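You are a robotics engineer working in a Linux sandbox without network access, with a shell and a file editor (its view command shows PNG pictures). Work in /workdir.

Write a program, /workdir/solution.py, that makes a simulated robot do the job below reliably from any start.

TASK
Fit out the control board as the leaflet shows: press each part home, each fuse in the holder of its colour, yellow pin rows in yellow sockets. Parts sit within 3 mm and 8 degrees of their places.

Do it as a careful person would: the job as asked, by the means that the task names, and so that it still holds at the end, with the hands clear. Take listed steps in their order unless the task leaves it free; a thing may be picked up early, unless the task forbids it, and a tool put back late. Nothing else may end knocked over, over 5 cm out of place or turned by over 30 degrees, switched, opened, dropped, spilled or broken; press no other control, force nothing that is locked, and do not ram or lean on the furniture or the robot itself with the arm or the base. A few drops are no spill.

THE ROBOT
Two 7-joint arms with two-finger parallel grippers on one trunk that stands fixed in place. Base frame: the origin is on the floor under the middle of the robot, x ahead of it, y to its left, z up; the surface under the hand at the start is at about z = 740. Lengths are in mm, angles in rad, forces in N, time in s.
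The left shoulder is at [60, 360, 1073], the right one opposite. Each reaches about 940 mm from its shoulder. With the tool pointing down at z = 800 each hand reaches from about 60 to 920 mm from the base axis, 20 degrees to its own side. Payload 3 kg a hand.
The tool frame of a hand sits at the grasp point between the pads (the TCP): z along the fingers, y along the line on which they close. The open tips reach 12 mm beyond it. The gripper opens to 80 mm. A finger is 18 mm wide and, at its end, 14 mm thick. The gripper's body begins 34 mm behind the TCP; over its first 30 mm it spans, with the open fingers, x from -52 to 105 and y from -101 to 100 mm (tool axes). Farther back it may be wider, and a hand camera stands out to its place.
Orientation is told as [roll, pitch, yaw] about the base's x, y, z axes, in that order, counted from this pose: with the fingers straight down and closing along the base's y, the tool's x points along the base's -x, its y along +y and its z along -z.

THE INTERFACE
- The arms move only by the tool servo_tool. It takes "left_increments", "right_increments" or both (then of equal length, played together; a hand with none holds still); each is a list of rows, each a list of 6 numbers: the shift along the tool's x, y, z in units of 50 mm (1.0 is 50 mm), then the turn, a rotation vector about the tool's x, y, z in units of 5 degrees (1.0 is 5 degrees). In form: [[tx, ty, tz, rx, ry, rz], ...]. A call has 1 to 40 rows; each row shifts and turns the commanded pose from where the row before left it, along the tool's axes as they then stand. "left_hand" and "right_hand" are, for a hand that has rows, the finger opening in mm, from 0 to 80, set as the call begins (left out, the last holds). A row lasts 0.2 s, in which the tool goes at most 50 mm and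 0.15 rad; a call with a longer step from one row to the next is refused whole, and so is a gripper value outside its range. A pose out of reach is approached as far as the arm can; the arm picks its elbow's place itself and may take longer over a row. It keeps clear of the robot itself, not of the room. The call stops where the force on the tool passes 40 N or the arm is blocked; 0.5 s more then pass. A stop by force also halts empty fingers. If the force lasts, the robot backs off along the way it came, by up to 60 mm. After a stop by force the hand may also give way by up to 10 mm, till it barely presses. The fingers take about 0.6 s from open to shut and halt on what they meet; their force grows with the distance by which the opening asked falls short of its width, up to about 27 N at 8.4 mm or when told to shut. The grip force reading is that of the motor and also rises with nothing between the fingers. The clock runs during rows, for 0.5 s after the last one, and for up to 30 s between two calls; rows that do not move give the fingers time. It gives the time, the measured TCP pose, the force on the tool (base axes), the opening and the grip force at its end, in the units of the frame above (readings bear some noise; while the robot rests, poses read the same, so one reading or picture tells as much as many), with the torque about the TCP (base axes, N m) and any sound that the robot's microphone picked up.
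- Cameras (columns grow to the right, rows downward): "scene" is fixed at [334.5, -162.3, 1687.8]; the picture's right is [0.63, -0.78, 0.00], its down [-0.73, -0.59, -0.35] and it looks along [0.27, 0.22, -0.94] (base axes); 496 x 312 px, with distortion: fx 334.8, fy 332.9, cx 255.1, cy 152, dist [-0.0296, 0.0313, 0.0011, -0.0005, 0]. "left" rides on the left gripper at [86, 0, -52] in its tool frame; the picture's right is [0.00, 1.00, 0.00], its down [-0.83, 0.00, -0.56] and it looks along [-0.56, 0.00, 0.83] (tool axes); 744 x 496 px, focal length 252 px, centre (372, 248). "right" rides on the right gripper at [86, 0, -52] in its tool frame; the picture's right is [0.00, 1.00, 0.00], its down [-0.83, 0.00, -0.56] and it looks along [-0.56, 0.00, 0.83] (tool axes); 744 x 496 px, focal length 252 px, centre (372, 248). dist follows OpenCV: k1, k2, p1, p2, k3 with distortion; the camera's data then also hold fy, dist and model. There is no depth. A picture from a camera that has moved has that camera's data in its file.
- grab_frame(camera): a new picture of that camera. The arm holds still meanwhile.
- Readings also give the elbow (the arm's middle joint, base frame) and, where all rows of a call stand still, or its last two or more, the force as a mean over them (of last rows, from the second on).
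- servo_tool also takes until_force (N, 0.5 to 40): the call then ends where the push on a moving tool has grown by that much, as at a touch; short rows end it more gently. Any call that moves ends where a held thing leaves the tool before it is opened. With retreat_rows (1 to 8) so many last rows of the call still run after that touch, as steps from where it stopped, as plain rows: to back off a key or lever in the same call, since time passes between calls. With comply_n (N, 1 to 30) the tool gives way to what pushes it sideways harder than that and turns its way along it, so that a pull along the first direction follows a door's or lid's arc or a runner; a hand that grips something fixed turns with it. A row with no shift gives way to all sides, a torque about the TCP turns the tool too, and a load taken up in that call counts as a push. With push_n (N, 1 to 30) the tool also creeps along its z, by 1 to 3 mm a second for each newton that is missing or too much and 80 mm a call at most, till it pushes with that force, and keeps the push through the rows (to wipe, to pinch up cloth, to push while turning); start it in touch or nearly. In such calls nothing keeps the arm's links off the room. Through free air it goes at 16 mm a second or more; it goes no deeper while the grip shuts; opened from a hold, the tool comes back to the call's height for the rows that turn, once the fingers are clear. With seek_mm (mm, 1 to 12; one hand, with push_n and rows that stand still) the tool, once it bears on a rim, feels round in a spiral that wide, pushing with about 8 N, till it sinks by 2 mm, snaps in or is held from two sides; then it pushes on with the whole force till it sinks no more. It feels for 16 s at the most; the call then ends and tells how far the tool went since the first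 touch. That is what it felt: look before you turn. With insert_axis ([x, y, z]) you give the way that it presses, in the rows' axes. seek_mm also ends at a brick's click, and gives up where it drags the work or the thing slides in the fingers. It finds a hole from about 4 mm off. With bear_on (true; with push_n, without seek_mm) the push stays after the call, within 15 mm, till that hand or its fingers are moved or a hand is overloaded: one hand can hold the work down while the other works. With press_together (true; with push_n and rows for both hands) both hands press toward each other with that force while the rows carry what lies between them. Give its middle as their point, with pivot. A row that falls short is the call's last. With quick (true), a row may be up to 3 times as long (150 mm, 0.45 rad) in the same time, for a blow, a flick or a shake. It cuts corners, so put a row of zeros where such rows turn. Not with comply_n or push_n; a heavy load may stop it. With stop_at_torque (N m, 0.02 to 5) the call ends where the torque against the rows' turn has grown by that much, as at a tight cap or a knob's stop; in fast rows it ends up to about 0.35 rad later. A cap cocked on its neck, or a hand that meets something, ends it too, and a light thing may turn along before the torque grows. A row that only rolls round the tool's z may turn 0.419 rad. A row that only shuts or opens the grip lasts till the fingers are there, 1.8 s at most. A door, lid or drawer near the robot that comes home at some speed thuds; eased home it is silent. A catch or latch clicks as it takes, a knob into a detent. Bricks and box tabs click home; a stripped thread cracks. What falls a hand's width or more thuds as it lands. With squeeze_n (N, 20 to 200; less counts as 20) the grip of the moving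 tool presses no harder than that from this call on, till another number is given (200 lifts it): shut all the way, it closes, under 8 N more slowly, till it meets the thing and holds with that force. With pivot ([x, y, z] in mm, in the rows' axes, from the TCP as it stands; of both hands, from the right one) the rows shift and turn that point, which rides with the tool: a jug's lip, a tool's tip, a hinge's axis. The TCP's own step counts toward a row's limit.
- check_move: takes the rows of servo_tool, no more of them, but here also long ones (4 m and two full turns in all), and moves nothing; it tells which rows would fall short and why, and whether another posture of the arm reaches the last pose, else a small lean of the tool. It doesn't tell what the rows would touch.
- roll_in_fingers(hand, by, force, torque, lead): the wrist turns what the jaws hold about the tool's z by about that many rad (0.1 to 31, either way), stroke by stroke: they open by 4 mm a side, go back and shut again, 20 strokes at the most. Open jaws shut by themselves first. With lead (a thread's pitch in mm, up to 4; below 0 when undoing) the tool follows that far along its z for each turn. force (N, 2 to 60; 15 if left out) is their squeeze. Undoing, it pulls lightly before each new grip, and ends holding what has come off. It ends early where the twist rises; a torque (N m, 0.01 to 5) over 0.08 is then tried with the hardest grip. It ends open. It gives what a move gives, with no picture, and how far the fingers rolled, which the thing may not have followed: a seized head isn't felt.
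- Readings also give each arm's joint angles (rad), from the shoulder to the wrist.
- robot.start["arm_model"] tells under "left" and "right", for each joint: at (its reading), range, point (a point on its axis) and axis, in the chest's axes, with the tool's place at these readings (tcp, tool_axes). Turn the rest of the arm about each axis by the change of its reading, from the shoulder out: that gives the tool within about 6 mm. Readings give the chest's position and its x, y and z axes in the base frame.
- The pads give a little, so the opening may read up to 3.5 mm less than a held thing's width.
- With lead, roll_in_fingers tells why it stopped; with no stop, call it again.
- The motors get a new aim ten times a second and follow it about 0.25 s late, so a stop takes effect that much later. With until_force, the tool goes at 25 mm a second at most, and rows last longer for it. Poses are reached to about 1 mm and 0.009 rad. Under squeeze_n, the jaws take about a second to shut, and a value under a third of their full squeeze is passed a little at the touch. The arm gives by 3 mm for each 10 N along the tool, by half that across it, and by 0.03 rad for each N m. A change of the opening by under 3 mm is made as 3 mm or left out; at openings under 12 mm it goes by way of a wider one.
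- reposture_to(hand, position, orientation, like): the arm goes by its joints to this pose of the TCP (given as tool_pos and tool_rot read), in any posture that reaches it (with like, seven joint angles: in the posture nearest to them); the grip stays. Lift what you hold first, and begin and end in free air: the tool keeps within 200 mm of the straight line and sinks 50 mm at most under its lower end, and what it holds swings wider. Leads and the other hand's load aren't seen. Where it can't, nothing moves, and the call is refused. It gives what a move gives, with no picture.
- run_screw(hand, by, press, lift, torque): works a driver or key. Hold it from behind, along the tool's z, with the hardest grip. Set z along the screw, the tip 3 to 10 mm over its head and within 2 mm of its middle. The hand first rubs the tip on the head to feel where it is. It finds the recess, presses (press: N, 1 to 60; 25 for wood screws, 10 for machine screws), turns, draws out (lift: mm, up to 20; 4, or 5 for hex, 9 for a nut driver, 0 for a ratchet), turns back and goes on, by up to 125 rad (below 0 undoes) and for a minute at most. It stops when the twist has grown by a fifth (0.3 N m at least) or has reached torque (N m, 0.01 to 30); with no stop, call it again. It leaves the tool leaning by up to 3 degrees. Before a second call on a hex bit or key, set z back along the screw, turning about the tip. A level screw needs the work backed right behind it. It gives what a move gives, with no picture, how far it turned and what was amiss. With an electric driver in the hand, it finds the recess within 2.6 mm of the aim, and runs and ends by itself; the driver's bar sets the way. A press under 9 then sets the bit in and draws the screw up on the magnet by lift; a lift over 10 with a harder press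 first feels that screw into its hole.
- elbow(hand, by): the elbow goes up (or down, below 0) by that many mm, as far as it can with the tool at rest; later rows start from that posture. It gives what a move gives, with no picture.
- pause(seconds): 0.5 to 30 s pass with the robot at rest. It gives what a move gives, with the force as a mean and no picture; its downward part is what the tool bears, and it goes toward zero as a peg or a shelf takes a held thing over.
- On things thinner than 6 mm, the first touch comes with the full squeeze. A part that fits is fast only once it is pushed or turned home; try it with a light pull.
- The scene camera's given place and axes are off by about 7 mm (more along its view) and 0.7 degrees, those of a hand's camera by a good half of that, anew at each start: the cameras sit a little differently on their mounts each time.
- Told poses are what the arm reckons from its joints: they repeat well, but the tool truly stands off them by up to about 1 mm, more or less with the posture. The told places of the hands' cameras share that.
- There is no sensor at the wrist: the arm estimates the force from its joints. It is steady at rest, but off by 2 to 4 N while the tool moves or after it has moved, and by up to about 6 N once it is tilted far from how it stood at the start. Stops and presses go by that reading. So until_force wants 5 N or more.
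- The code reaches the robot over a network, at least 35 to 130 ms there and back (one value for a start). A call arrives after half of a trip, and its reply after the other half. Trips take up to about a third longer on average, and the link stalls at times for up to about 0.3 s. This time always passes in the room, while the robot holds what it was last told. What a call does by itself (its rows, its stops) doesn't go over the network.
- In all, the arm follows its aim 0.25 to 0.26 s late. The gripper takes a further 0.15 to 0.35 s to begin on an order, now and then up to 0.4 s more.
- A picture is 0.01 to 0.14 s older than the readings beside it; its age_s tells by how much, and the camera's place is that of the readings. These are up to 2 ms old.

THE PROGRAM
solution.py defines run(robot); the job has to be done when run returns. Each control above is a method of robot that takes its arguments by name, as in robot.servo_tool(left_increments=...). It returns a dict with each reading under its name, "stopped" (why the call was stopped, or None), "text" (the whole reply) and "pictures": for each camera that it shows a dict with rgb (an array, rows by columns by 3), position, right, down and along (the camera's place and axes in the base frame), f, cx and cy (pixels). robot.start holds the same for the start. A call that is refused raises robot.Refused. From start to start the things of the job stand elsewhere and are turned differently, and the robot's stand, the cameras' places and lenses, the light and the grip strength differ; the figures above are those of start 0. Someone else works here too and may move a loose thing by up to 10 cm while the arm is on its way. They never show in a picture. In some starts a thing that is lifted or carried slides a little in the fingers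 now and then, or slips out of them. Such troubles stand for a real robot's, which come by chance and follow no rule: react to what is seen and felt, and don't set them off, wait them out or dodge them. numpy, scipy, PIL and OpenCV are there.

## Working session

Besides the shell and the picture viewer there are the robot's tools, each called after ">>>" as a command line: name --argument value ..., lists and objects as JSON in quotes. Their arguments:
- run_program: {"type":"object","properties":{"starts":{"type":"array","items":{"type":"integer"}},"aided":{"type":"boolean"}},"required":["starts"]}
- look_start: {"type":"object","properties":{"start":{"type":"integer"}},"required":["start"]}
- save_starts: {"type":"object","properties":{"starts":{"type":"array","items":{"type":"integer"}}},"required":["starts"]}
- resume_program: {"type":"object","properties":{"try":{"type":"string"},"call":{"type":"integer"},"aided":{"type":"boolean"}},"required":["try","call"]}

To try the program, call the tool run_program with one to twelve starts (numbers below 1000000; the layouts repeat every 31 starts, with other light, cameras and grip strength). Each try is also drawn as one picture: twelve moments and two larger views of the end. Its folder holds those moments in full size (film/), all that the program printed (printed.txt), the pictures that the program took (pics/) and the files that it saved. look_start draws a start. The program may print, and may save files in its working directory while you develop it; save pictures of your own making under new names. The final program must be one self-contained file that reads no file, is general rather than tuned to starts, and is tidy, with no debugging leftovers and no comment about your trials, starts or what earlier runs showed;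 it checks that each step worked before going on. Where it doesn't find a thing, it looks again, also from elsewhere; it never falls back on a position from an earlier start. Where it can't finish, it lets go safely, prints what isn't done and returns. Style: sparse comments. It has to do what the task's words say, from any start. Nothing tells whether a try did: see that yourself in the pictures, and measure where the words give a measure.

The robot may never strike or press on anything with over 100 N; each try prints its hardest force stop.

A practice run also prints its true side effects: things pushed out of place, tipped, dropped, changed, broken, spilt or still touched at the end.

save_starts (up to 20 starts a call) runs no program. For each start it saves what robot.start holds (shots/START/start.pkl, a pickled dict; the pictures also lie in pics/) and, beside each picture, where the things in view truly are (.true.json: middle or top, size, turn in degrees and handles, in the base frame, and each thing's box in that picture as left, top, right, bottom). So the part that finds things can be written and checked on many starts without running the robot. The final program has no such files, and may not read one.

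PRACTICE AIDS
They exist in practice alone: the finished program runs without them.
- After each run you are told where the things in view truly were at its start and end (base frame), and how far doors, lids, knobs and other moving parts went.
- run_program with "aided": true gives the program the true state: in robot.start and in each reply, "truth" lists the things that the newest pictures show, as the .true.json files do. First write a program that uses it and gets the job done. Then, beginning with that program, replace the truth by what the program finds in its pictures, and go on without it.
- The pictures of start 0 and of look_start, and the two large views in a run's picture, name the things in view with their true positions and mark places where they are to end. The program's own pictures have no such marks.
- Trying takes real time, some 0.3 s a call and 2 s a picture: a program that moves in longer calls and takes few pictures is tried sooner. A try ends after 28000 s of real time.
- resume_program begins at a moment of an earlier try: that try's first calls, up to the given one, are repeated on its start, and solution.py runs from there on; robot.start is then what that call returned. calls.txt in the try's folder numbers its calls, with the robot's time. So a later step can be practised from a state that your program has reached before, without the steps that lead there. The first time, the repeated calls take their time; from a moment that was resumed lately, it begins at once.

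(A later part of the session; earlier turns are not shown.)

```bash
cd /workdir && cat src/70_finder.py src/75_routes.py src/80_handling.py
```

```text
class Finder(Bench):
    """Finds the loose parts and how they lie."""

    def missing(self):
        """The kinds of which not all parts are accounted for."""
        known = [part.kind.name for part in self.loose + list(self.seated.values()) + [h.held for h in self.hands] if part]
        wanted = [name for name, _, _ in SEATS]
        return [kind for name, kind in KINDS.items() if known.count(name) < wanted.count(name)]

    def chart(self, views):
        """Plans of what is not yet explained; notes the leaflet and large things on the way."""
        signs, plan = evidence(views, self.board, self.things())
        foot = find_leaflet(signs["any"]) if self.foot is None else inv(self.board) @ self.foot
        paper = np.zeros(plan.shape[:2], bool)
        if foot is not None:
            self.foot, across = self.board @ foot, apply(inv(foot), plan)
            paper = (across[..., 1] > -8) & (abs(across[..., 0]) < 215 + across[..., 1])
        heaps, spans = find_heaps(signs["any"] * ~paper)
        if self.clutter is None:
            self.clutter = [Boxes.spanning(span).at(self.board) for span in spans]
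        self.set_board(self.board)
        return {hue: layer * ~(paper | heaps) for hue, layer in signs.items()}, plan

    def on_floor(self, at):
        return np.r_[at[:2], self.board[2, 3] + floor_under(apply(inv(self.board), at)) + 6]

    def on_board(self, at):
        return (abs(apply(inv(self.board), at)[:2]) < (92, 67)).all()

    def close_views(self, at):
        """Two near views of a spot, from sides that change with each visit."""
        views, aside = [], ASIDE[sum(norm(at - spot) < 15 for spot in self.inspected) % 3]
        self.inspected.append(at)
        for hand in sorted(self.hands, key=lambda hand: hand.side * (self.board[1, 3] - at[1])):
            self.clear_away(hand.other, at)
            if hand.width < 70 and not hand.held:
                hand.grip(80)
            views += filter(None, [self.glance(hand, at, 105, yaw + aside, 26) for yaw in (-45, 45)])
            if len(views) > 1:
                break
        return views

    def oddness(self, kind, poses):
        boxes = kind.boxes.at(poses)
        return np.maximum(-boxes.gap(FLOORS.at(self.board)), boxes.gap(self.scenery()))

    def identify(self, kinds, views, at):
        """The part of one of these kinds that best fits some views of a spot, and how plainly it shows."""
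        known, perches, parts = self.things(), (0, 7, 15) if self.on_board(at) else (0,), []
        things = known + kit_piece(self.board, at)
        for kind in kinds:
            priors = [prior for perch in perches for prior in shortlist(kind, views, known, self.board, at, perch)]
            parts.append(recognise(kind, priors, views, things, self.oddness))
        part = right_way_round(likeliest(parts, views[:3], things), views[:3], things, self.oddness)
        part = refine(part, views[:3], things, held_still(part.kind, part.pose, 1, 0.7))
        return settled(part, self.board), sum(plainness(part, views[:2], things))

    def inspect(self, kinds, at, views):
        """Looks closely at a spot, twice if in doubt, and notes the part there, if any; adds to the views."""
        part, score = None, 0
        for _ in range(2):
            close = self.close_views(at)
            best = best_views(close, at) + best_views(views, at)
            views += close
            if best:
                part, score = max((part, score), self.identify(kinds, best, at), key=lambda found: found[1])
            if not 0.15 < score < 0.6:
                break
        found = part and score > (0.55 if part.kind.hue == "any" else 0.28)
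        trace("inspect", at.round(), part and part.kind.name, score, part and part.lead, views=part and best[:2],
              things=part and [(part.kind.shape, part.pose)])
        if found:
            self.loose.append(part)
            self.unknown = [place for place in self.unknown if norm((place - part.middle)[:2]) > 22]
        return found

    def search(self, views):
        """Looks closely at whatever the views hint at, coloured things first, till all parts are found."""
        for hues, least in ((list(HUES), 0.1), (list(HUES), 0.06), (["any"], 0.25), (["any"], 0.13)):
            if not self.missing():
                break
            signs, plan = self.chart(views)
            self.unknown = [apply(self.board, spot) for spot in peaks(signs["any"], plan, 0.45)]
            spots = [(hue, apply(self.board, thickest(signs[hue], plan, spot, 17)[0]))
                     for hue in hues for spot in peaks(signs[hue], plan, least, 22 if hue == "any" else 13)]
            for hue, at in sorted(spots, key=lambda spot: spot[1][1] * (len(hues) > 1)):
                kinds = [kind for kind in self.missing() if hue in (kind.hue, "any")]
                near = [part.middle for part in self.loose if hue in (part.kind.hue, "any")]
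                near += [place for sort, place in self.empty if sort == hue]
                if kinds and all(norm((at - place)[:2]) > 12 for place in near):
                    kinds += [part.kind for part in self.loose if part.kind.hue == hue]
                    if not self.inspect(list(dict.fromkeys(kinds)), at, views):
                        self.empty.append((hue, at))
        self.unknown = []

    def survey(self):
        """Looks over the whole bench; what may have been mistaken for a missing part is looked at afresh."""
        missing = self.missing()
        self.loose = [part for part in self.loose if all(kind is part.kind or kind.hue != part.kind.hue for kind in missing)]
        self.empty, self.surveys = [], self.surveys + 1
        self.search([view for hand in self.hands[::-1] for view in self.sweep(hand, self.surveys - 1)])

    def look_for(self, kind, at, fell=False):
        """Finds a part again: where it should be, then round there, then all over the bench."""
        at, views = self.on_floor(at), []
        if not fell and self.inspect([kind], at, views):
            return
        hand = self.hands[int(at[1] < self.board[1, 3])]
        self.clear_away(hand.other, at)
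        hand.grip(0)
        self.search(views + [view for view in (self.glance(hand, at, 210, yaw, 12) for yaw in (-40, 40)) if view])
        if kind in self.missing():
            self.survey()


# ---------------------------------------------------------------- planning a part's way to its seat

HANDOVER, DETOUR = 2.0, 40.0


class Planner(Finder):
    """Chooses grasps, and places for the hands to meet."""

    def within_reach(self, hand, grasps, obstacles):
        if not len(grasps):
            return grasps
        first, number = grasps.bearings()
        return grasps.dearer(self.postures(hand, grasps.pose[first], obstacles)[1][number])

    def at_seat(self, hand, grasps, k, both_ways=False):
        """Those of some grasps, in the part's frame, with which a hand can put the part into a seat."""
        obstacles, found = self.scenery(), grasps[:0]
        for twin in KINDS[SEATS[k][0]].twins:
            seat = self.seat(k) @ twin
            roomy = with_room(grasps.moved(seat), obstacles, both_ways)
            aside = ((roomy.pose[:, :3, 3] - seat[:3, 3] - (0, 0, 6)) * roomy.pose[:, :3, 0]).sum(1)
            roomy = roomy.dearer(22 * (1 + roomy.pose[:, 2, 2]) + 0.03 * aside ** 2)
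            found += self.within_reach(hand, roomy, obstacles).moved(inv(seat))
        return found

    def untried(self, grasps):
        """Grasps in the base frame, made dearer where they are like those tried before."""
        for tool in self.tried:
            near = norm(grasps.pose[:, :3, 3] - tool[:3, 3], axis=1) < 25
            grasps = grasps.dearer(near * (3 + 8 * (abs(grasps.pose[:, :3, 1] @ tool[:3, 1]) > 0.9)))
        return grasps

    def routes(self, part, k, ends):
        """Ways to pick a part up, as (cost, hand, grasp, whether that does for more than carrying)."""
        obstacles, ways = self.scenery(part), []
        roomy = self.untried(with_room(part.kind.grasps.moved(part.pose), obstacles))
        for hand in self.hands:
            picks = self.within_reach(hand, roomy, obstacles).moved(inv(part.pose))
            if not len(picks):
                continue
            ways.append((picks.cost.min() + DETOUR, hand, picks[picks.cost.argmin()], False))
            direct = self.at_seat(hand, picks, k)
            if len(direct):
                same = abs(picks.pose - direct.pose[direct.cost.argmin()]).max((1, 2)).argmin()
                ways.append((direct.cost.min(), hand, picks[same], True))
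            ways += [(cost + HANDOVER, hand, picks[i], True) for cost, i, _ in couples(picks, ends[hand.other], 2)]
        if all(way[0] > DETOUR + 8 for way in ways):
            roomy = self.untried(with_room(rough_grasps(part.kind, part.pose), obstacles))
            for hand in self.hands:
                picks = self.within_reach(hand, roomy, obstacles).moved(inv(part.pose))
                ways += [(picks.cost[n] + DETOUR + 4, hand, picks[n], False) for n in np.argsort(picks.cost)[:1]]
        return sorted(ways, key=lambda way: way[0])

    def pairings(self, hand, tools, others, cost):
        """The best few of many pairs of poses that the two arms can take at once, each as its number and two postures."""
        scenery, hint = self.scenery(), cost + np.random.default_rng(0).random(len(cost)) * 3
        keep = np.argsort(hint)[:min(np.isfinite(hint).sum(), 900)]
        keep = keep[(PALM.at(tools[keep]) + PALM.at(others[keep])).gap(scenery) > 25][:120] if len(keep) else keep
        if not len(keep):
            return []
        mine, effort = self.postures(hand, tools[keep], scenery)
        its, more = self.postures(hand.other, others[keep], scenery)
        arms = hand.chain.links(mine), hand.other.chain.links(its)
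        room = np.minimum((arms[0] + PALM.at(tools[keep])).gap(arms[1]), arms[0].gap(PALM.at(others[keep])))
        total = np.where(room > 20, cost[keep] + effort + more, np.inf)
        best = []
        for n in np.argsort(total)[:np.isfinite(total).sum()]:
            if len(best) < 4 and all(np.divide(apart(others[keep[n]], others[k]), (50, 30)).max() > 1 for k, _, _ in best):
                best.append((keep[n], mine[n], its[n]))
        return best

    def meetings(self, hand, links, costs):
        """Places for both hands, the best first, with the other tool at one of some poses in this tool's frame.

        Each is the pose's number, this tool's pose and the two postures."""
        spots = [(x, y, TABLE + z) for x, y in ((450, 0), (520, 0), (490, 80), (490, -80)) for z in (70, 110, 160, 230)]
        turns = [turn(z=yaw) @ turn(x=tip) @ turn(y=roll)
                 for yaw, tip, roll in product((-35, 0, 35), (-25, 0, 25), range(0, 360, 30))]
        places = np.array([shift(*spot) @ turned for spot in spots for turned in turns])
        tools = np.concatenate([places @ align((0, 0, 1) - link[:3, 2], (0, -hand.side, 0)) for link in links])
        number = np.repeat(np.arange(len(links)), len(places))
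        others = tools @ np.array(links)[number]
        rise = np.maximum(tools[:, 2, 2], others[:, 2, 2])
        cost = np.array(costs)[number] + 0.6 * self.peril(tools[:, :3, 3]) + np.where(rise < 0.3, np.maximum(rise, -0.2), np.inf)
        return [(number[n], tools[n], mine, its) for n, mine, its in self.pairings(hand, tools, others, cost)]

    def showings(self, hand):
        """Poses and postures of both hands in which both cameras see a held part, at right angles, against bare table."""
        middle = np.array([0, 0, 12])
        own = unit(hand.mount[:3, 3] - middle)
        places = np.array([shift(x, y, TABLE + z) @ turn(z=yaw) for x, y, z, yaw in product(
            (390, 430, 470, 510), (-60, 60), (75, 100, 125, 160), range(0, 360, 20))])
        holder, tools, others, spots = PALM + finger_boxes(30) + LUMP.at(shift(z=10)), [], [], []
        for side, ahead, roll in product((-1, 1), (0.3, 0.5), range(0, 360, 30)):
            way = unit((0, side, 0) + ahead * np.cross(own, (0, 1, 0)))
            link = shift(*middle + 105 * way) @ align((0, 0, 1), -way) @ turn(z=roll) @ turn(x=-18) @ inv(hand.other.mount)
            if (PALM + finger_boxes(0, 80)).at(link).gap(holder) > SWING_ROOM:
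                tools.append(places @ align(own + way, (0, 0, 1)) @ shift(*-middle))
                others.append(tools[-1] @ link)
                rays = np.array([own, way]) @ tools[-1][:, :3, :3].transpose(0, 2, 1)
                spots.append(places[:, None, :3, 3] - rays * (places[:, 2:3, 3:] - TABLE) / rays[..., 2:])
        tools, others, spots = np.concatenate(tools), np.concatenate(others), np.concatenate(spots)
        bare = np.minimum(-110 - apply(inv(self.board), spots)[..., 1], spots[..., 0] - TABLE_EDGE).min(1)
        cost = np.maximum(70 - bare, 0) / 8 + 0.6 * self.peril(tools[:, :3, 3])
        for poses, side in ((tools, hand.side), (others, -hand.side)):
            cost += 3 * np.maximum(poses[:, 1, 2] * side + 0.2, 0) + 3 * np.maximum(-poses[:, 0, 2] - 0.2, 0)
        return [(tools[n], mine, others[n], its) for n, mine, its in self.pairings(hand, tools, others, cost)]

    def bring_together(self, hand, tool, mine, other, its):
        """Takes both hands to their poses; the empty one first makes way for the one that has the part."""
        body = hand.other.body(hand.other.pose) + hand.other.chain.links(hand.other.joints)[0]
        path = hand.joints + (mine - hand.joints) * np.linspace(0, 1, 12)[:, None]
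        if self.room(hand, path, body).min() < SWING_ROOM + 5:
            self.park(hand.other)
        self.travel(hand, tool, mine)
        self.travel(hand.other, other, its)


# ---------------------------------------------------------------- handling a part

def grip_prior(part, views, degrees, mm):
    """A prior on a held part that may be so far off about and along the tool's axes; one view tells no depth."""
    tool, spring = views[0].tool, stiffness(degrees, mm)
    if len(views) == 1:
        sight = unit(part.middle - apply(inv(tool), views[0].pose[:3, 3]))
        spring[3:, 3:] += np.outer(sight, sight) / 0.2 ** 2
    link = carry(inv(part.pose) @ shift(*part.middle))
    return tool @ part.pose, link.T @ spring @ link


def refit_held(part, views, degrees, mm):
    """A held part as some views show it, the holder's first, if it sits about as it did."""
    seen = refine(part, views, [], grip_prior(part, views, degrees, mm), 0.15 * (len(views) - 1))
    return part.at(inv(views[0].tool) @ seen.pose)


def measure_held(part, views):
    """The same where it may have slid or swung between the fingers, or be the other way round."""
    kind, tool, middle = part.kind, views[0].tool, shift(*part.middle)
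    poses = [tool @ middle @ shift(x, 0, z) @ turn(y=tilt) @ inv(middle) @ part.pose
             for x, z in ((0, 0), (0, 5), (5, 0), (-5, 0), (0, -5)) for tilt in (0, -18, 18, -36, 36)]
    prior, first = grip_prior(part, views, (4, 15, 4), (4, 0.6, 4)), [tool @ refit_held(part, views, (1, 3, 1), (2, 0.4, 2)).pose]
    for step, keep in ((3, 4), (2, 2), (1, 1)):
        patches = part_patches(kind, views, [], np.concatenate([apply(pose, kind.outline.verts) for pose in poses + first]), step, 6)
        fits = sorted((fit(patches, pose, prior, 0.15, 8) for pose in poses + first * (step < 3)), key=lambda found: found[1])
        poses = [pose for pose, _, _ in fits[:keep]]
    pads = finger_boxes(views[0].width + 2).at(tool)
    seen = right_way_round(part.at(poses[0]), views, [], lambda kind, poses: -kind.boxes.at(poses).gap(pads, 0))
    return refit_held(seen.at(inv(tool) @ seen.pose), views, (1, 3, 1), (2, 0.4, 2))


def both_views(hand):
    """What the holder's camera and the other hand's see of a held part."""
    own, other = hand.look(), hand.other.look(settled=True)
    other.things += own.things
    return [own, other]


class Handler(Planner):
    """Picks parts up, measures how they sit in the fingers, passes them on and puts them down."""

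    def take(self, hand, part, grasp, target):
        """Notes that the fingers have shut on a part, for which they were aimed at a target."""
        off = (inv(hand.pose) @ target)[:3, 3] * (1, 0, 1)
        hand.held, hand.span = part.at(shift(*off) @ inv(grasp.pose)), hand.width + 1

    def pick(self, hand, part, grasp):
        """Shuts the fingers on a loose part, once a look from above has shown it to be still there."""
        kind, opening = part.kind, grasp.width + 2 * grasp.play
        self.clear_away(hand.other, part.middle)
        hand.grip(opening)
        self.travel(hand, part.pose @ grasp.pose @ shift(z=-STANDOFF))
        view, things = hand.look(), self.things(part) + kit_piece(self.board, part.middle)
        seen = refine(part, [view], things, held_still(kind, part.pose, (1, 1, 4), (2.5, 2.5, 0.3)), 0)
        score = sum(plainness(seen, [view], things))
        plain = score > 0.3 and kind.differ(seen.pose, part.pose)[0] < 4
        trace("hover", seen.middle - part.middle, score, plain, views=[view], things=[(kind.shape, seen.pose)])
        self.loose.remove(part)
        if not plain and norm(self.inspected[-1] - part.middle) > 25:
            raise Lost(kind, part.middle)
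        target = (seen if plain else part).pose @ grasp.pose
        deeper = 2.5 * (finger_boxes(grasp.width).at(target).gap(FLOORS.at(self.board)) < 2)
        hand.move(target @ shift(z=6 - STANDOFF))
        there = hand.touch(target @ shift(z=deeper), 2.5 + deeper) < 2.5 + deeper
        trace("down", dg(log(inv(target) @ hand.pose)), deeper, hand.force)
        if there:
            hand.grip(0)
        trace("grip", hand.width, grasp.width)
        if not there or hand.width < min(grasp.width / 2, 7):
            self.tried.append(target)
            hand.grip(opening)
            hand.move(target @ shift(z=-STANDOFF))
            raise Lost(kind, part.middle)
        self.take(hand, part, grasp, target)

    def show(self, hand, skip):
        """Holds a part where both cameras see it, passing over so many of the best places."""
        for fresh in (False, True):
            if fresh:
                hand.showings = self.showings(hand)
            for place in hand.showings[skip:] + hand.showings[:skip]:
                try:
                    return self.bring_together(hand, *place)
                except NoWay as why:
                    trace("no showing", why)
        raise NoWay("the hands find no place to look at the part")

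    def gauge(self, hand):
        """Measures how a part sits in the fingers, and which way round."""
        last = None
        for attempt in range(3):
            self.show(hand, attempt)
            part, views = hand.held, both_views(hand)
            seen = measure_held(part, views)
            sharp = max(plainness(seen.at(views[0].tool @ seen.pose), [view], [])[0] for view in views)
            trace("gauge", hand.name, seen.middle - part.middle, dg(log(seen.pose @ inv(part.pose)))[:3], sharp, seen.lead,
                  views=views, things=[(part.kind.shape, views[0].tool @ seen.pose)])
            if sharp > 0.11 or last and sharp > 0.03 and part.kind.alike(seen.pose, last.pose, 3):
                hand.held = seen
                if seen.lead > 40 or attempt == 2:
                    return
            last = seen
        raise NoWay("it is not plain how the part is held")

    def meet(self, giver, takes, costs):
        """Brings the hands together for one of some grasps; gives that grasp."""
        taker, links = giver.other, giver.held.pose @ takes.pose
        for n, tool, mine, its in self.meetings(giver, links, costs):
            try:
                near = tool @ links[n] @ shift(z=-STANDOFF - 10)
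                self.bring_together(giver, tool, mine, near, taker.chain.solve(near[None], its[None])[0][0])
                taker.grip(takes.width[n] + 2 * takes.play[n])
                return takes[n]
            except NoWay as why:
                trace("no meeting", why)
        raise NoWay("the hands find no place to meet")

    def pass_over(self, giver, ends):
        """Hands the part to the other hand, in one of the given grasps; gives the hand that has it then."""
        taker, part, giving = giver.other, giver.held, Grasps.of(giver)
        pairs = couples(giving, ends)
        if not pairs:
            raise NoWay("the other hand cannot take the part")
        takes, plays = ends[[j for _, _, j in pairs]], np.array([2.5, 3.5, 5.0])
        holder = (PALM + finger_boxes(giver.width)).at(giving.pose[0])
        takes.play = plays[np.argmax([np.minimum(takes.fingers(play).gap(holder), 0.6 * play) for play in plays], 0)]
        grasp = self.meet(giver, takes, [cost for cost, _, _ in pairs])
        views = both_views(giver)
        seen = refit_held(part, views, 0.7, (1.5, 0.3, 1.5))
        trace("spot", seen.middle - part.middle, "grasp", grasp.pose[:3, 3], grasp.pose[:3, 2], grasp.width, grasp.play,
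              pairs[0][0], views=views, things=[(part.kind.shape, views[0].tool @ seen.pose)])
        if norm(seen.middle - part.middle) > 1.5:
            return giver
        target = giver.pose @ between(part.pose, seen.pose, 0.5) @ grasp.pose
        taker.move(target @ shift(z=6 - STANDOFF))
        there = taker.touch(target, 2) < 2
        if there:
            taker.grip(0)
        trace("taken", dg(log(inv(target) @ taker.pose)), taker.width, taker.force, giver.force)
        if not there or not -3.5 < taker.width - grasp.width < 1.5:
            taker.grip(grasp.width + 2 * grasp.play)
            taker.move(target @ shift(z=-STANDOFF - 10))
            return giver
        self.take(taker, part, grasp, target)
        giver.release(2.5)
        giver.move(giver.pose @ shift(z=-STANDOFF - 15))
        return taker

    def free_spots(self):
        """Clear places on the table before the kit board, the best first."""
        spots = apply(self.board, list(product(range(-200, 201, 50), (-165, -200), (TABLE_TOP,))))
        crowd = [sum(max(90 - norm((spot - part.middle)[:2]), 0) for part in self.loose) for spot in spots]
        return spots[np.argsort(np.array(crowd) + norm(spots[:, :2] - (470, 0), axis=1) / 10)]

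    def layings(self, hand, spot):
        """Tool poses that lay the held part at a spot, flat if may be, and their costs."""
        part, kind = hand.held, hand.held.kind
        rests = [kind.lying(turn(z=yaw) @ rest @ twin, spot, spot[2])
                 for rest in kind.rests for twin in kind.twins for yaw in range(0, 360, 30)]
        anyhow = [kind.lying(turn(z=yaw) @ DOWN @ frame(part.pose[:3, :3]), spot, spot[2]) for yaw in range(0, 360, 30)]
        tools = np.array(rests + anyhow) @ inv(part.pose)
        drop = np.maximum(0.3 - finger_boxes(hand.span, hand.span + 8).at(tools).gap(FLOORS.at(self.board)), 0)
        tools[:, 2, 3] += drop
        costs = drop + 5 * (1 + tools[:, 2, 2]) + 0.4 * (np.array(rests + anyhow)[:, 2] @ np.r_[kind.weight, 1] - spot[2])
        costs[len(rests):] += 8
        costs[(PALM.at(tools).gap(self.scenery()) < 6) | (tools[:, 2, 2] > -0.6)] = np.inf
        return tools, costs

    def put_down(self, hand):
        """Lays the held part on the free table; tells where."""
        for spot in self.free_spots()[:4]:
            self.clear_away(hand.other, spot)
            tools, costs = self.layings(hand, spot)
            n = self.choose(hand, shift(z=35) @ tools, costs)
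            if n is not None:
                hand.touch(shift(z=-4) @ tools[n], 12)
                trace("laid", (hand.pose - tools[n])[:3, 3], costs[n])
                hand.release(4)
                hand.move(hand.pose @ shift(z=-STANDOFF - 10))
                return spot
        raise NoWay("there is no way to put the part down")
```

```bash
cd /workdir && cat src/85_seating.py src/90_job.py dev/rec.py dev/main.py
```

```text
# ---------------------------------------------------------------- seating a part

FILLED = [Shape(prisms + PARTS[name]) for name, prisms, _ in SEATS]
PUSH = 30.0
AIMS = (0, 0), (0.7, 0.5), (-0.7, -0.5), (-0.5, 0.7), (0.5, -0.7)


class Fitter(Handler):
    """Presses parts home and checks them."""

    def marks(self):
        return [(FILLED[k] if k in self.seated else shape, lead) for k, (shape, lead) in enumerate(MARKS)]

    def sight_board(self, view):
        """The board as this view has it; if it has been pushed, the parts that lie on the kit have gone along."""
        marks, found = self.marks(), []
        for stage, rise in enumerate((0, 0, 5, 0, 5)):
            start = self.board if stage < 3 else find_board([view], self.board[:3, 3], 130, 2)[0]
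            board = fit_board(view, start @ shift(z=rise), marks, doubt=(3, 6) if stage else ((0.1, 0.1, 1), (3, 3, 0.5)))[0]
            found.append((sharpness(board_patches(view, board, marks), board) - 0.03 * bool(stage), board))
            if found[-1][0] > 0.12:
                break
        sharp, board = max(found, key=lambda fit: fit[0])
        trace("board", dg(log(inv(self.board) @ board)), [round(f[0], 2) for f in found])
        if sharp < 0.04:
            raise NoWay("the board does not show plainly")
        step = log(inv(self.board) @ board)
        moved = self.board @ exp(step * (0, 0, 1, 1, 1, 0) * np.interp(norm(step[3:5]), (0.7, 1.3, 6), (0.3, 0.7, 1)))
        for part in self.loose:
            if floor_under(apply(inv(self.board), part.middle)) > TABLE_TOP and abs(step[5]) < 2:
                part.pose = moved @ inv(self.board) @ part.pose
        self.set_board(moved)
        return board

    def hover(self, hand, k):
        """Holds the part over its seat; gives the seat's pose, or None if the part has slid or the board has moved."""
        part, twins, before = hand.held, hand.held.kind.twins, self.seat(k)
        self.park(hand.other)
        tools = np.array([before @ twin @ inv(part.pose) for twin in twins])
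        n = self.choose(hand, shift(z=35) @ tools, np.where(PALM.at(tools).gap(self.scenery()) > 4, 0, np.inf))
        if n is None:
            raise NoWay("the part cannot be brought to its seat")
        view = hand.look()
        seen = refit_held(part, [view], 0.7, (2, 0.3, 2))
        trace("check", seen.middle - part.middle, dg(log(seen.pose @ inv(part.pose)))[:3], tools[n][2, 2], inv(part.pose)[:3, 3],
              views=[view], things=[(part.kind.shape, view.tool @ seen.pose)])
        view.things.append((part.kind.shape, view.tool @ seen.pose))
        seat = self.sight_board(view) @ MARKS[k][1]
        trace("seat", views=[view], things=[(MARKS[k][0], seat)], at=seat[:3, 3])
        if norm(seen.middle - part.middle) < 1 and apart(seat, before)[0] < 10:
            return seat @ twins[n]

    @staticmethod
    def feel_in(hand, seat):
        """Presses the part into its socket; while it only bears on the rim, other aims are tried."""
        part, rim, hand.snapped = hand.held, hand.held.kind.pins, False

        def where():
            return (inv(seat) @ hand.pose @ part.pose)[:3, 3]

        for aim in AIMS:
            for height in (7, 3, 5, 3, 5, 3):
                if hand.slide(seat @ shift(*aim, rim + height) @ inv(part.pose), until_force=12):
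                    trace("blocked", where(), hand.force)
                    return
                if height == 3 and norm(where()[:2] - aim) < 0.35:
                    break
            above = where()
            hand.touch(seat @ shift(*aim, -1) @ inv(part.pose), rim + 3.5)
            touched = where()
            for _ in range(3):
                height = where()[2]
                hand.push(PUSH)
                if hand.snapped or where()[2] > height - 0.6:
                    break
            trace("push", aim, above, touched, where(), hand.force, hand.snapped, hand.width)
            if hand.snapped:
                return
            hand.push(1)
            trace("eased", where(), hand.force)
            if where()[2] < rim - 2:
                return
            hand.move(seat @ shift(*where()[:2], rim + 6) @ inv(part.pose))

    def comes_free(self, hand):
        """Lifts the part off bit by bit, unless the board comes along: then it is in a socket, and is set back."""
        low, board, part, heights = hand.pose, self.board, hand.held, []
        spot = apply(inv(board) @ low, part.middle)
        for rise in np.arange(0, part.kind.pins + 5, 2.5):
            hand.move(shift(z=rise) @ low)
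            view = hand.look()
            view.things.append((part.kind.shape, view.tool @ part.pose))
            board = fit_board(view, board, self.marks(), doubt=((2, 2, 1), (2, 2, 4)))[0]
            heights.append(apply(board, spot)[2])
            trace("risen", (hand.pose - low)[2, 3], heights[-1] - heights[0], dg(log(inv(self.board) @ board)),
                  views=[view], things=[(part.kind.shape, view.tool @ part.pose)])
            if heights[-1] > heights[0] + 1.2:
                hand.move(low)
                return False
        hand.move(shift(z=35) @ low)
        return True

    def let_go(self, hand):
        grasp, plays = Grasps.of(hand).moved(hand.pose @ hand.held.pose), np.array([2, 3, 4])
        hand.release(plays[np.argmax([min(grasp.fingers(play).gap(self.scenery())[0] + 1, play) for play in plays])])
        hand.move(hand.pose @ shift(z=-STANDOFF))

    def press(self, hand, k, spot):
        """Presses with the shut fingers on a spot of a part in its socket; tells how high the part then stands."""
        part = self.seated.pop(k)
        self.set_board(self.board)
        top = self.seat(k) @ shift(*spot, part.kind.top + PAD_TIP)
        tools = np.array([top @ turn(z=yaw) @ DOWN @ shift(x, y) for yaw in range(0, 360, 45) for x in (0, -3, 3) for y in (0, -4, 4)])
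        room = hand.body(tools, 0).gap(self.scenery(), 4)
        self.seated[k] = part
        self.set_board(self.board)
        costs = np.where(room > 0.5, 4 - room + norm(tools[:, :3, 3] - top[:3, 3], axis=1) / 2, np.inf)
        n = self.choose(hand, shift(z=35) @ tools, costs)
        if n is None:
            raise NoWay("the part cannot be pressed")
        hand.grip(0)
        tool = self.sight_board(hand.look()) @ MARKS[k][1] @ shift(*spot, part.kind.top + PAD_TIP) @ inv(top) @ tools[n]
        if hand.touch(shift(z=-4) @ tool, part.kind.pins + 6) > 1.5:
            for force in (PUSH, PUSH + 4, 1):
                hand.push(force)
                trace("pressed", (hand.pose - tool)[:3, 3], hand.force, hand.snapped)
        height = (hand.pose - tool)[2, 3]
        hand.move(shift(z=35) @ tool)
        return height

    def drive_home(self, hand, k):
        """Presses on a part that has entered its socket, in the middle and at its ends, till it is home."""
        kind, hand.snapped = self.seated[k].kind, False
        self.unsure.add(k)
        for spot in ((0, 0), (0, 7), (0, -7), (7, 0), (-7, 0)):
            height = self.press(hand, k, spot)
            if hand.snapped or height < 1.2:
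                self.unsure.remove(k)
                break
        if height < -2 and not hand.snapped:
            del self.seated[k]
            self.set_board(self.board)
            raise Lost(kind, self.seat(k)[:3, 3], fell=True)

    def leave_in(self, hand, k):
        """Lets go of a part that is in its socket, and sees it home if it has not snapped in yet."""
        part = hand.held
        self.let_go(hand)
        self.seated[k] = part
        self.set_board(self.board)
        if not hand.snapped:
            self.drive_home(hand, k)

    def insert(self, hand, k):
        """Tells whether the part has gone into its seat; if not, it is still held."""
        seat = self.hover(hand, k)
        if seat is None:
            return False
        self.feel_in(hand, seat)
        if not hand.snapped and self.comes_free(hand):
            return False
        self.leave_in(hand, k)
        return True


# ---------------------------------------------------------------- the job

ATTEMPTS = 12
MISHAPS = Trouble, ValueError, IndexError, cv2.error


class Job(Fitter):
    def fetch(self, k, ends):
        """Grips the easiest part for a seat, one on the board first; gives the hand and whether the grasp will do."""
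        kind = KINDS[SEATS[k][0]]
        ways = [(part, *way) for part in self.loose if part.kind is kind for way in self.routes(part, k, ends)]
        ways.sort(key=lambda way: way[1] - 100 * self.on_board(way[0].middle))
        for part, cost, hand, grasp, sound in ways[:6]:
            trace("route", k, kind.name, cost, hand.name, part.middle.round(), np.degrees(np.arccos(part.pose[2, 2].clip(-1, 1))), sound)
            try:
                self.pick(hand, part, grasp)
                return hand, sound
            except NoWay as why:
                trace("no pick", why)
                if part not in self.loose:
                    raise
        part = next(part for part in self.loose if part.kind is kind)
        self.loose.remove(part)
        raise Lost(kind, part.middle)

    def deliver(self, hand, k, ends):
        passes = misses = 0
        while passes < 4 and misses < 3:
            self.gauge(hand)
            if not len(self.at_seat(hand, Grasps.of(hand), k)):
                hand, passes = self.pass_over(hand, ends[hand.other]), passes + 1
            elif self.insert(hand, k):
                return
            else:
                misses += 1
        raise Trouble("the part does not go in")

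    def attempt(self, k):
        """Picks up a part and seats it, or at least brings it out to where it can be gripped better."""
        ends = {hand: self.at_seat(hand, KINDS[SEATS[k][0]].grasps, k, True) for hand in self.hands}
        hand, sound = self.fetch(k, ends)
        hand.snapped = False
        if norm(apply(hand.pose, hand.held.middle)[:2] - self.seat(k)[:2, 3]) > 10:
            hand.move(shift(z=45) @ hand.pose)
        elif not self.comes_free(hand):
            return self.leave_in(hand, k)
        if sound:
            self.deliver(hand, k, ends)

    def back_off(self):
        for hand in self.hands:
            if hand.body(hand.pose).gap(self.surroundings(hand)) < SWING_ROOM:
                hand.slide(shift(z=15) @ hand.pose @ shift(z=-25), until_force=15)

    def fit_out(self, k):
        kind, lost, vain = KINDS[SEATS[k][0]], None, 0
        for _ in range(ATTEMPTS):
            try:
                self.back_off()
                for hand in self.hands:
                    if hand.held:
                        lost = Lost(kind, self.put_down(hand))
                if lost:
                    self.look_for(lost.kind, lost.at, lost.fell)
                    lost = None
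                if k in self.unsure:
                    self.drive_home(self.hands[int(self.seat(k)[1, 3] < 0)], k)
                elif any(part.kind is kind for part in self.loose):
                    self.attempt(k)
                elif vain < 2:
                    vain += 1
                    self.survey()
                else:
                    return
                if k in self.seated:
                    return
            except MISHAPS as why:
                trace("TROUBLE", why)
                print(f"{kind.name}: {why}")
                lost = why if isinstance(why, Lost) else lost

    def get_ready(self):
        for tries_left in (2, 1, 0):
            try:
                self.prepare()
                return self.survey()
            except MISHAPS as why:
                if not tries_left:
                    raise
                print(why)
                self.back_off()

    def undone(self):
        return [k for k in range(len(SEATS)) if k not in self.seated or k in self.unsure]

    def withdraw(self):
        """Leaves both hands empty and clear of the work."""
        for hand in sorted(self.hands, key=lambda hand: not hand.held) * 2:
            try:
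                self.back_off()
                if hand.held:
                    self.put_down(hand)
                self.park(hand)
            except MISHAPS as why:
                print(why)


def run(robot):
    job = Job(robot)
    try:
        job.get_ready()
        for _ in range(2):
            for k in job.undone():
                job.fit_out(k)
    except MISHAPS as why:
        print(why)
    job.withdraw()
    left = [f"{SEATS[k][0]} (seat {k + 1})" for k in job.undone()]
    print("Not done: " + ", ".join(left) if left else "All parts are pressed home.")


import pickle, time, os, sys
np.set_printoptions(precision=2, suppress=True, linewidth=170, legacy='1.25')
NAME={'stepper driver':'driver','radio module':'radio','display module':'display','red blade fuse':'red fuse','blue blade fuse':'blue fuse','heater relay':'relay','terminal plug':'plug'}
def dg(v):return np.r_[np.degrees(v[:3]),v[3:6]]


def note(*a):
    with open('trace.txt', 'a') as f: print(*a, file=f)


class Capped(BaseException): pass


CAP = 1900


class Recorder:
    def __init__(s, robot):
        s.r = robot; s.start = robot.start; s.Refused = robot.Refused; s.n = 0; s.truth = robot.start.get('truth'); s.last = robot.start

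    def __getattr__(s, name):
        if name.startswith('__'): raise AttributeError(name)
        def f(**k):
            s.n += 1
            if s.n > CAP: raise Capped()
            try: r = getattr(s.r, name)(**k)
            except s.Refused as e:
                s.n -= 1
                with open('log.txt', 'a') as f: f.write(f'-- REFUSED {name} {e}\n')
                raise
            with open('log.txt', 'a') as f:
                short = {a: (np.round(np.sum(v, 0) * (50, 50, 50, 5, 5, 5), 2).tolist(), len(v)) if 'incr' in a else np.round(v, 2).tolist() if isinstance(v, list) else v for a, v in k.items()}
                f.write(f'## {s.n} {name} {short}\n' + r['text'] + '\n')
            if r.get('stopped') and 'until_force' not in k or 'heard' in r['text'] and 'snap' not in r['text']: note(s.n, '!!', name, r.get('stopped'), [l for l in r['text'].splitlines() if 'heard' in l])
            s.truth = r.get('truth') or s.truth; s.last = r
            return r
        return f


def checkpoint(b, name):
    class P(pickle.Pickler):
        def persistent_id(s, o):
            if isinstance(o, Recorder): return 'R'
            if isinstance(o, Kind): return 'K' + o.name
            if isinstance(o, type) and globals().get(o.__name__) is o and o.__module__ == Kind.__module__: return 'G' + o.__name__
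    with open(name + '.pkl', 'wb') as f: P(f, 2).dump([(type(o), o.__dict__) for o in [b]][0] if 0 else b)


def restore(R, path):
    class U(pickle.Unpickler):
        def persistent_load(s, i): return R if i == 'R' else KINDS[i[1:]] if i[0] == 'K' else globals()[i[1:]]
    b = U(open(path, 'rb')).load()
    b.hands[0].readings.update(R.start)
    for h in b.hands: h.showings = []
    for key, v in dict(inspected=[np.zeros(3)], empty=[], surveys=1, unsure=set()).items(): b.__dict__.setdefault(key, v)
    for p in b.loose: p.__dict__.setdefault('lead', 0)
    return b


def picture(views, things, name, at, size=70, sc=4):
    out = []
    for v in views:
        u = v.project(at).astype(int); lo = u - size
        im = np.pad(v.image, ((300, 300), (300, 300), (0, 0)))[lo[1] + 300:lo[1] + 300 + 2 * size, lo[0] + 300:lo[0] + 300 + 2 * size]
        if im.shape[:2] != (2 * size,) * 2: continue
        im = cv2.resize(np.clip(255 * (np.maximum(im, 0) / 255) ** .8, 0, 255).astype('u1')[..., ::-1], None, fx=sc, fy=sc, interpolation=cv2.INTER_CUBIC)
        for shape, pose in things:
            uv = (v.project(apply(pose, shape.verts)) - lo) * sc - .5; eye = apply(inv(pose), v.pose[:3, 3])
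            lab = np.zeros(im.shape[:2], np.uint16)
            for k in shape.order(eye): cv2.fillConvexPoly(lab, uv[shape.faces[k]].round().astype('i4'), int(k) + 1)
            e = np.zeros(lab.shape, bool); e[1:] |= lab[1:] != lab[:-1]; e[:, 1:] |= lab[:, 1:] != lab[:, :-1]
            im[e] = im[e] * .45 + np.array([140, 0, 140])
        out.append(im)
    if out: cv2.imwrite(name + '.png', np.hstack(out))


TRACE = {'n': 0, 'R': None, 'pics': True}


def trace(tag, *a, views=None, things=(), at=None):
    R = TRACE['R']; n = R.n if R else 0; err = []; t = None
    if R and R.truth and views and tag not in ('seat', 'risen'):
        shape, pose = things[0]; c = apply(pose, shape.centre) - TRACE.get('off', 0)
        t = min((t for t in R.truth if t['name'] in NAME), key=lambda t: norm(t['centre'] - c), default=None)
        if t and norm(t['centre'] - c) < 15:
            d = t['centre'] - c; s = unit(c - views[0].pose[:3, 3]); y = views[0].pose[:3, 0]
            err = ['| true', np.round([d @ s, d @ y, d @ np.cross(s, y)], 1), round(t['tilt'] - np.degrees(np.arccos(pose[2, 2].clip(-1, 1))), 1)]
    if tag == 'TROUBLE' and not isinstance(a[0], Trouble): import traceback; note(traceback.format_exc())
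    note(n, tag, *[round(float(x), 2) if isinstance(x, (float, np.floating)) else x for x in a], *err)
    if views and TRACE['pics']:
        at = apply(things[0][1], things[0][0].centre) if at is None else at
        if tag != 'prior': picture(views, things, f'p{n:04d}_{tag}', at, 60, 3)
        kind = [k for k, v in KINDS.items() if v.shape is things[0][0]]
        with open(f'v{n:04d}_{tag}.pkl', 'wb') as f:
            pickle.dump(dict(views=[dict(im=v.image.astype('f2') if tag not in ('prior', 'seat') else None, pose=v.pose, f=v.focal, blur=v.blur, tool=v.tool, width=v.width) for v in views],
                             poses=[p for _, p in things], kind=kind, truth=t, off=TRACE.get('off'), args=[x for x in a if not isinstance(x, Exception)]), f)


def resume(robot, path, n):
    R = TRACE['R'] = Recorder(robot); R.n = n
    return R, restore(R, path)
def report(R,b,k):
    c=apply(b.seat(k),KINDS[SEATS[k][0]].shape.centre)
    note('==',k,SEATS[k][0],k in b.seated,k in b.unsure,[(np.round(t['centre']-c,1).tolist(),t['yaw'],t['tilt']) for t in R.truth or [] if t['name'] in NAME and norm(t['centre']-c)<12],'ck',R.n)
def go(R,b,stop=12):
    for k in list(range(stop))*2:
        if k not in b.undone():continue
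        t0=time.time();b.fit_out(k);report(R,b,k);checkpoint(b,f'ck{R.n}');note('real',round(time.time()-t0))
def run(robot):
    if CK:
        R,b=resume(robot,CK,int(CK.split('ck')[-1][:-4]))
        if not b.loose and not b.seated:b.survey();checkpoint(b,f'ck{R.n}');note('surveyed',R.n,len(b.loose))
    else:
        R=TRACE['R']=Recorder(robot);b=Job(R);b.prepare();checkpoint(b,f'ck{R.n}');b.survey();checkpoint(b,f'ck{R.n}');note('surveyed',R.n,len(b.loose))
    try:go(R,b,STOP);b.withdraw()
    except Capped:print('capped')
    print('undone',b.undone())
```

```bash
cd /workdir && cat tr.py && for s in 0 3; do echo "=== $s"; grep -E "TROUBLE|route|no pick|^==|hover|down|grip|!!" runs/035_start$s/trace.txt | cut -c1-170 | head -0; done; for d in runs/035_start*; do echo $d $(grep -c TROUBLE $d/trace.txt) $(tail -3 $d/trace.txt | head -1 | cut -c1-20); done; cat runs/035_start*/trace.txt | grep -E "TROUBLE|no pick" | sed -E 's/^[0-9]+ //; s/\[.*//' | sort | uniq -c | sort -rn
```

```text
import sys,glob,re
run=glob.glob(f'/workdir/runs/{sys.argv[1]}*{sys.argv[2]}')
run=[r for r in run if r.endswith('start'+sys.argv[2])][0]
lo,hi=(int(x) for x in sys.argv[3:5]) if len(sys.argv)>4 else (0,99999)
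tags=sys.argv[5].split(',') if len(sys.argv)>5 else None
n=0
for l in open(run+'/trace.txt'):
    w=l.split()
    if w and w[0].isdigit():n=int(w[0])
    if lo<=n<=hi and w and (w[0]=='==' or w[0]!='real' and len(w)>1 and (w[1] in tags if tags else w[1] not in('seat','way'))):print(re.sub(r'\[ +','[',re.sub(' +',' ',l.rstrip()))[:200])
=== 0
=== 3
runs/035_start0 29 1812 inspect [589.
runs/035_start1 6 1073 push (0, 0) [ 0
runs/035_start11 24 1011 TROUBLE the par
runs/035_start17 24 1153 TROUBLE the blu
runs/035_start2 0 883 push (0, 0) [ 0.
runs/035_start3 60 1284 push (0, 0) [ 0
runs/035_start4 9 1885 gauge right [-1
runs/035_start6 97 1813 TROUBLE the rig
runs/035_start8 6 1258 push (0, 0) [ 0
runs/035_start9 4 1012 push (0, 0) [-0
     76 TROUBLE the driver is not to be had at 
     46 TROUBLE the blue fuse is not to be had at 
     44 TROUBLE the right arm refused: 34.0 is not a number from 1 to 30
     27 TROUBLE the red fuse is not to be had at 
     23 TROUBLE the part cannot be pressed
     11 TROUBLE the part cannot be brought to its seat
      8 TROUBLE the driver slipped out at 
      5 TROUBLE the part does not go in
      4 TROUBLE the display slipped out at 
      3 TROUBLE the radio is not to be had at 
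      2 no pick the right hand has no room at 
      2 no pick the right hand cannot reach 
      2 no pick the left hand finds no way to 
      2 TROUBLE the radio slipped out at 
      2 TROUBLE the other hand cannot take the part
      2 TROUBLE the hands find no place to meet
      2 TROUBLE the blue fuse slipped out at 
      1 TROUBLE the plug slipped out at 
      1 TROUBLE the plug is not to be had at 
      1 TROUBLE the left arm refused: 34.0 is not a number from 1 to 30
      1 TROUBLE it is not plain how the part is held
```

```bash
cd /workdir && python3 tr.py 035 3 0 2000 TROUBLE,route,no,inspect,down,grip,laid | awk '{k=$2" "$3" "$4" "$5" "$6" "$7; if (c[k]++<3) print}' | cut -c1-130 | head -120
```

```text
106 inspect [745. -283. 746.] plug 1.64 1000.0 | true [-0.2 -0.9 -0.7] 1.9
116 inspect [767. -226. 760.] plug 1.24 1000.0 | true [-0.2 -0.9 -0.6] 1.9
124 inspect [652. -195. 760.] blue fuse 1.38 863.4 | true [0.4 -1. -0.6] -3.0
132 inspect [831. -140. 747.] red fuse 2.72 1000.0 | true [-0.1 0.4 -0.8] -3.0
140 inspect [598. -111. 755.] None 0 None
147 inspect [743. -68. 772.] None 0 None
158 inspect [796. 12. 760.] display 1.1 333.23 | true [0.2 0.2 -0.3] -0.0
164 inspect [842. 38. 746.] driver 0.65 1000.0 | true [1. -0.3 0.8] -1.6
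172 inspect [721. 222. 760.] driver 1.1 549.78 | true [0.3 0.2 -0.4] -1.1
180 inspect [717. 257. 760.] driver 0.72 1000.0 | true [0.6 -0.5 0.3] -1.1
186 inspect [774. 258. 760.] radio 1.0 1000.0 | true [-0.4 0.3 0.8] -0.4
192 inspect [851. 267. 746.] driver 1.28 1000.0 | true [0.5 0.3 -0.2] -1.1
202 inspect [620. -201. 760.] plug 1.8 1000.0 | true [-0.1 -1. -0.4] 1.9
211 inspect [603. 71. 759.] relay 1.17 872.17 | true [0.4 0.5 0.9] 0.0
211 route 0 driver 15.61 left [712. 263. 761.] 106.08 True
218 down [-0.02 0.03 0.15 1.07 0.87 2.13] 2.5 [0. 0.6 2.1]
219 grip 19.6 20.32
== 0 driver True False [([0.2, -0.1, 0.0], -90.0, 0)] ck 258
259 route 1 driver 15.12 left [727. 223. 761.] 106.08 True
266 down [0.03 -0.14 0.28 0.12 -0.04 2.03] 2.5 [-0.5 -0.8 0.9]
267 grip 20.0 20.32
== 1 driver True False [([-0.1, -0.1, 1.0], -89.0, 0)] ck 313
314 route 2 driver 55.93 left [855. 273. 747.] 106.08 False
323 down [0.16 0.11 0.01 -0.49 -0.53 0.59] 2.5 [-0.2 0.4 1.9]
324 grip 13.0 20.07
331 laid [0.2 0.22 -0.29] 3.46
342 inspect [505. 9. 746.] driver 0.93 1000.0 | true [0.2 -0.3 -0.6] -1.1
342 route 2 driver 13.78 left [508. 11. 747.] 106.08 True
349 down [0.17 0.07 -0.16 -0.32 -0.49 1.95] 2.5 [-0.5 -0.7 2.3]
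350 grip 20.0 20.32
== 2 driver True False [([-0.3, -0.0, 0.0], -90.0, 0)] ck 391
392 TROUBLE the driver is not to be had at [837. 34. 750.]
408 inspect [837. 34. 746.] driver 0.93 1000.0 | true [-0.1 -0.2 -0.1] -1.6
408 TROUBLE the driver is not to be had at [838. 33. 750.]
415 inspect [838. 33. 746.] driver 0.62 1000.0 | true [-0.2 0.2 -0.1] -1.6
415 TROUBLE the driver is not to be had at [838. 33. 750.]
428 inspect [838. 33. 746.] driver 0.97 1000.0 | true [0.2 0.2 0.2] -1.6
441 inspect [838. 33. 746.] driver 0.55 1000.0 | true [0.4 0.1 0.4] -1.6
448 inspect [837. 33. 746.] driver 1.04 1000.0 | true [-0.1 -0.2 -0. ] -1.6
455 inspect [838. 33. 746.] driver 0.61 1000.0 | true [-0.4 0.3 -0.2] -1.6
468 inspect [838. 33. 746.] driver 0.98 1000.0 | true [0.1 0.2 0.1] -1.6
481 inspect [838. 33. 746.] driver 0.58 1000.0 | true [-0.2 0.3 -0.1] -1.6
488 inspect [838. 33. 746.] driver 1.09 1000.0 | true [-0.1 -0.2 -0.2] -1.6
501 inspect [838. 33. 746.] driver 0.59 1000.0 | true [0.5 0. 0.4] -1.6
508 inspect [837. 33. 746.] driver 1.04 1000.0 | true [0.2 0.2 0.2] -1.6
== 3 driver False False [] ck 508
508 route 4 radio 8.29 left [775. 258. 762.] 12.39 True
514 down [-0.08 -0.28 0.18 0.08 -0.02 1.31] 0.0 [1.9 -1. -0.1]
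515 grip 25.0 25.41
== 4 radio True False [([-0.1, 0.3, 0.2], -89.0, 0)] ck 541
542 TROUBLE the red fuse is not to be had at [834. -144. 743.]
552 inspect [834. -144. 746.] red fuse 2.23 220.35 | true [-0.1 -0.1 -0.8] -3.0
552 TROUBLE the red fuse is not to be had at [834. -144. 743.]
558 inspect [834. -144. 746.] red fuse 2.31 658.07 | true [-0.4 -0.4 -1.1] -3.0
558 TROUBLE the red fuse is not to be had at [834. -143. 743.]
564 inspect [834. -143. 746.] red fuse 2.49 1000.0 | true [-0.1 0.6 -0.9] -3.0
572 inspect [834. -144. 746.] red fuse 2.32 202.94 | true [-0.1 -0.1 -0.8] -3.0
586 inspect [834. -143. 746.] red fuse 2.63 1000.0 | true [-0.2 0.5 -0.9] -3.0
609 inspect [834. -143. 746.] red fuse 2.79 1000.0 | true [-0.1 0.6 -0.9] -3.0
== 5 red fuse False False [] ck 624
624 TROUBLE the blue fuse is not to be had at [652. -192. 757.]
632 inspect [652. -192. 760.] blue fuse 1.35 795.92 | true [0.7 -1. 0.1] -3.0
632 TROUBLE the blue fuse is not to be had at [652. -192. 757.]
639 inspect [652. -192. 760.] blue fuse 1.51 936.41 | true [0.1 -0.5 -1.1] -3.0
639 TROUBLE the blue fuse is not to be had at [652. -191. 757.]
646 inspect [652. -191. 760.] blue fuse 1.17 511.77 | true [0.1 0.4 -1.1] -3.0
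654 inspect [652. -192. 760.] blue fuse 1.29 849.58 | true [0.6 -1.1 0. ] -3.0
667 inspect [652. -191. 760.] blue fuse 1.19 512.03 | true [0.3 -1. -0.7] -3.0
688 inspect [652. -191. 760.] blue fuse 1.22 585.14 | true [0.1 0.5 -1.2] -3.0
== 6 blue fuse False False [] ck 703
703 route 7 relay 10.8 right [597. 72. 762.] 90.0 True
710 down [0.17 -0.36 0.1 -0.34 -0.2 -0.15] 0.0 [0. 1. 0.1]
711 grip 22.4 22.6
== 7 relay True False [([0.1, -0.2, 1.5], -89.0, 1)] ck 756
757 route 8 display 11.94 left [805. 15. 761.] 0.0 True
764 down [0.11 0.15 -0.03 0.01 -0.04 0.32] 0.0 [0.7 0.4 -0.4]
765 grip 35.8 36.36
== 8 display True False [([0.2, -0.5, 0.5], -89.0, 0)] ck 787
788 route 9 plug 13.32 right [766. -227. 760.] 88.05 True
796 down [0.01 0.08 0.11 0.31 -0.39 1.77] 2.5 [-2.1 -0.5 1.5]
797 grip 14.4 14.78
== 9 plug True False [([0.7, 0.6, 0.4], -91.0, 0)] ck 841
842 route 10 plug 16.57 right [619. -203. 760.] 88.05 True
849 down [-0.15 0.08 -0.16 0.28 0.07 0.82] 2.5 [-0.7 -0.6 0.6]
850 grip 14.4 14.78
== 10 plug True False [([-0.5, 0.4, 0.4], -91.0, 2)] ck 892
893 route 11 plug 27.63 right [744. -283. 746.] 88.05 True
899 down [0.04 0.23 0.08 -0.7 -0.58 1.62] 2.5 [0.1 0.6 0.2]
900 grip 14.4 14.78
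927 TROUBLE the other hand cannot take the part
930 laid [-0.51 -0.91 0.13] 6.36
940 inspect [504. 8. 746.] plug 1.98 112.6 | true [-0.1 -0.7 -0.4] 0.0
940 route 11 plug 4.73 right [504. 8. 751.] 0.0 True
947 down [0.37 -0.02 -0.08 -0.1 0.36 0.04] 0.0 [-0.9 1.3 0.5]
948 grip 11.2 11.6
== 11 plug True False [([-0.9, 0.1, 0.4], -90.0, 1)] ck 966
1035 inspect [652. -194. 760.] blue fuse 1.14 828.4 | true [0.1 0.2 -1.2] -3.0
1043 inspect [831. -139. 746.] red fuse 2.88 1000.0 | true [-0.2 0.3 -0.9] -3.0
1052 inspect [841. 41. 746.] driver 0.79 1000.0 | true [0.2 -0.3 0.2] -1.6
1065 inspect [838. 33. 746.] driver 0.97 1000.0 | true [-0. 0.2 0. ] -1.6
1072 inspect [838. 33. 746.] driver 0.75 1000.0 | true [-0.2 -0.2 -0.1] -1.6
1085 inspect [838. 33. 746.] driver 1.06 1000.0 | true [0.1 0.2 0.1] -1.6
1098 inspect [838. 33. 746.] driver 0.54 1000.0 | true [-0.5 0.2 -0.3] -1.6
1105 inspect [839. 33. 746.] driver 1.12 1000.0 | true [-0. 0. 0.1] -1.6
1119 inspect [838. 33. 746.] driver 0.56 1000.0 | true [0. 0.6 0.1] -1.6
1126 inspect [838. 32. 746.] driver 1.1 1000.0 | true [0.2 0.1 0.2] -1.6
1133 inspect [838. 33. 746.] driver 0.67 1000.0 | true [-0.2 0.1 -0.1] -1.6
1146 inspect [838. 33. 746.] driver 1.0 1000.0 | true [0. -0.1 0.2] -1.6
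1153 inspect [838. 33. 746.] driver 0.67 1000.0 | true [-0.2 0.5 -0.1] -1.6
== 3 driver False False [] ck 1153
1170 inspect [833. -144. 746.] red fuse 2.28 831.96 | true [-0.3 -0.6 -1. ] -3.0
1192 inspect [833. -144. 746.] red fuse 2.49 741.55 | true [-0.3 -0.7 -1. ] -3.0
1214 inspect [833. -144. 746.] red fuse 2.36 739.91 | true [-0.5 -0.6 -1.1] -3.0
== 5 red fuse False False [] ck 1235
1235 route 6 blue fuse 28.95 right [652. -191. 757.] 90.0 True
1242 down [-0.08 0.09 -0.13 -0.72 0.11 -0.24] 2.5 [1.6 0.2 0.3]
1243 grip 17.6 18.92
== 6 blue fuse True False [([0.2, -0.9, 0.6], -90.0, 0)] ck 1286
```

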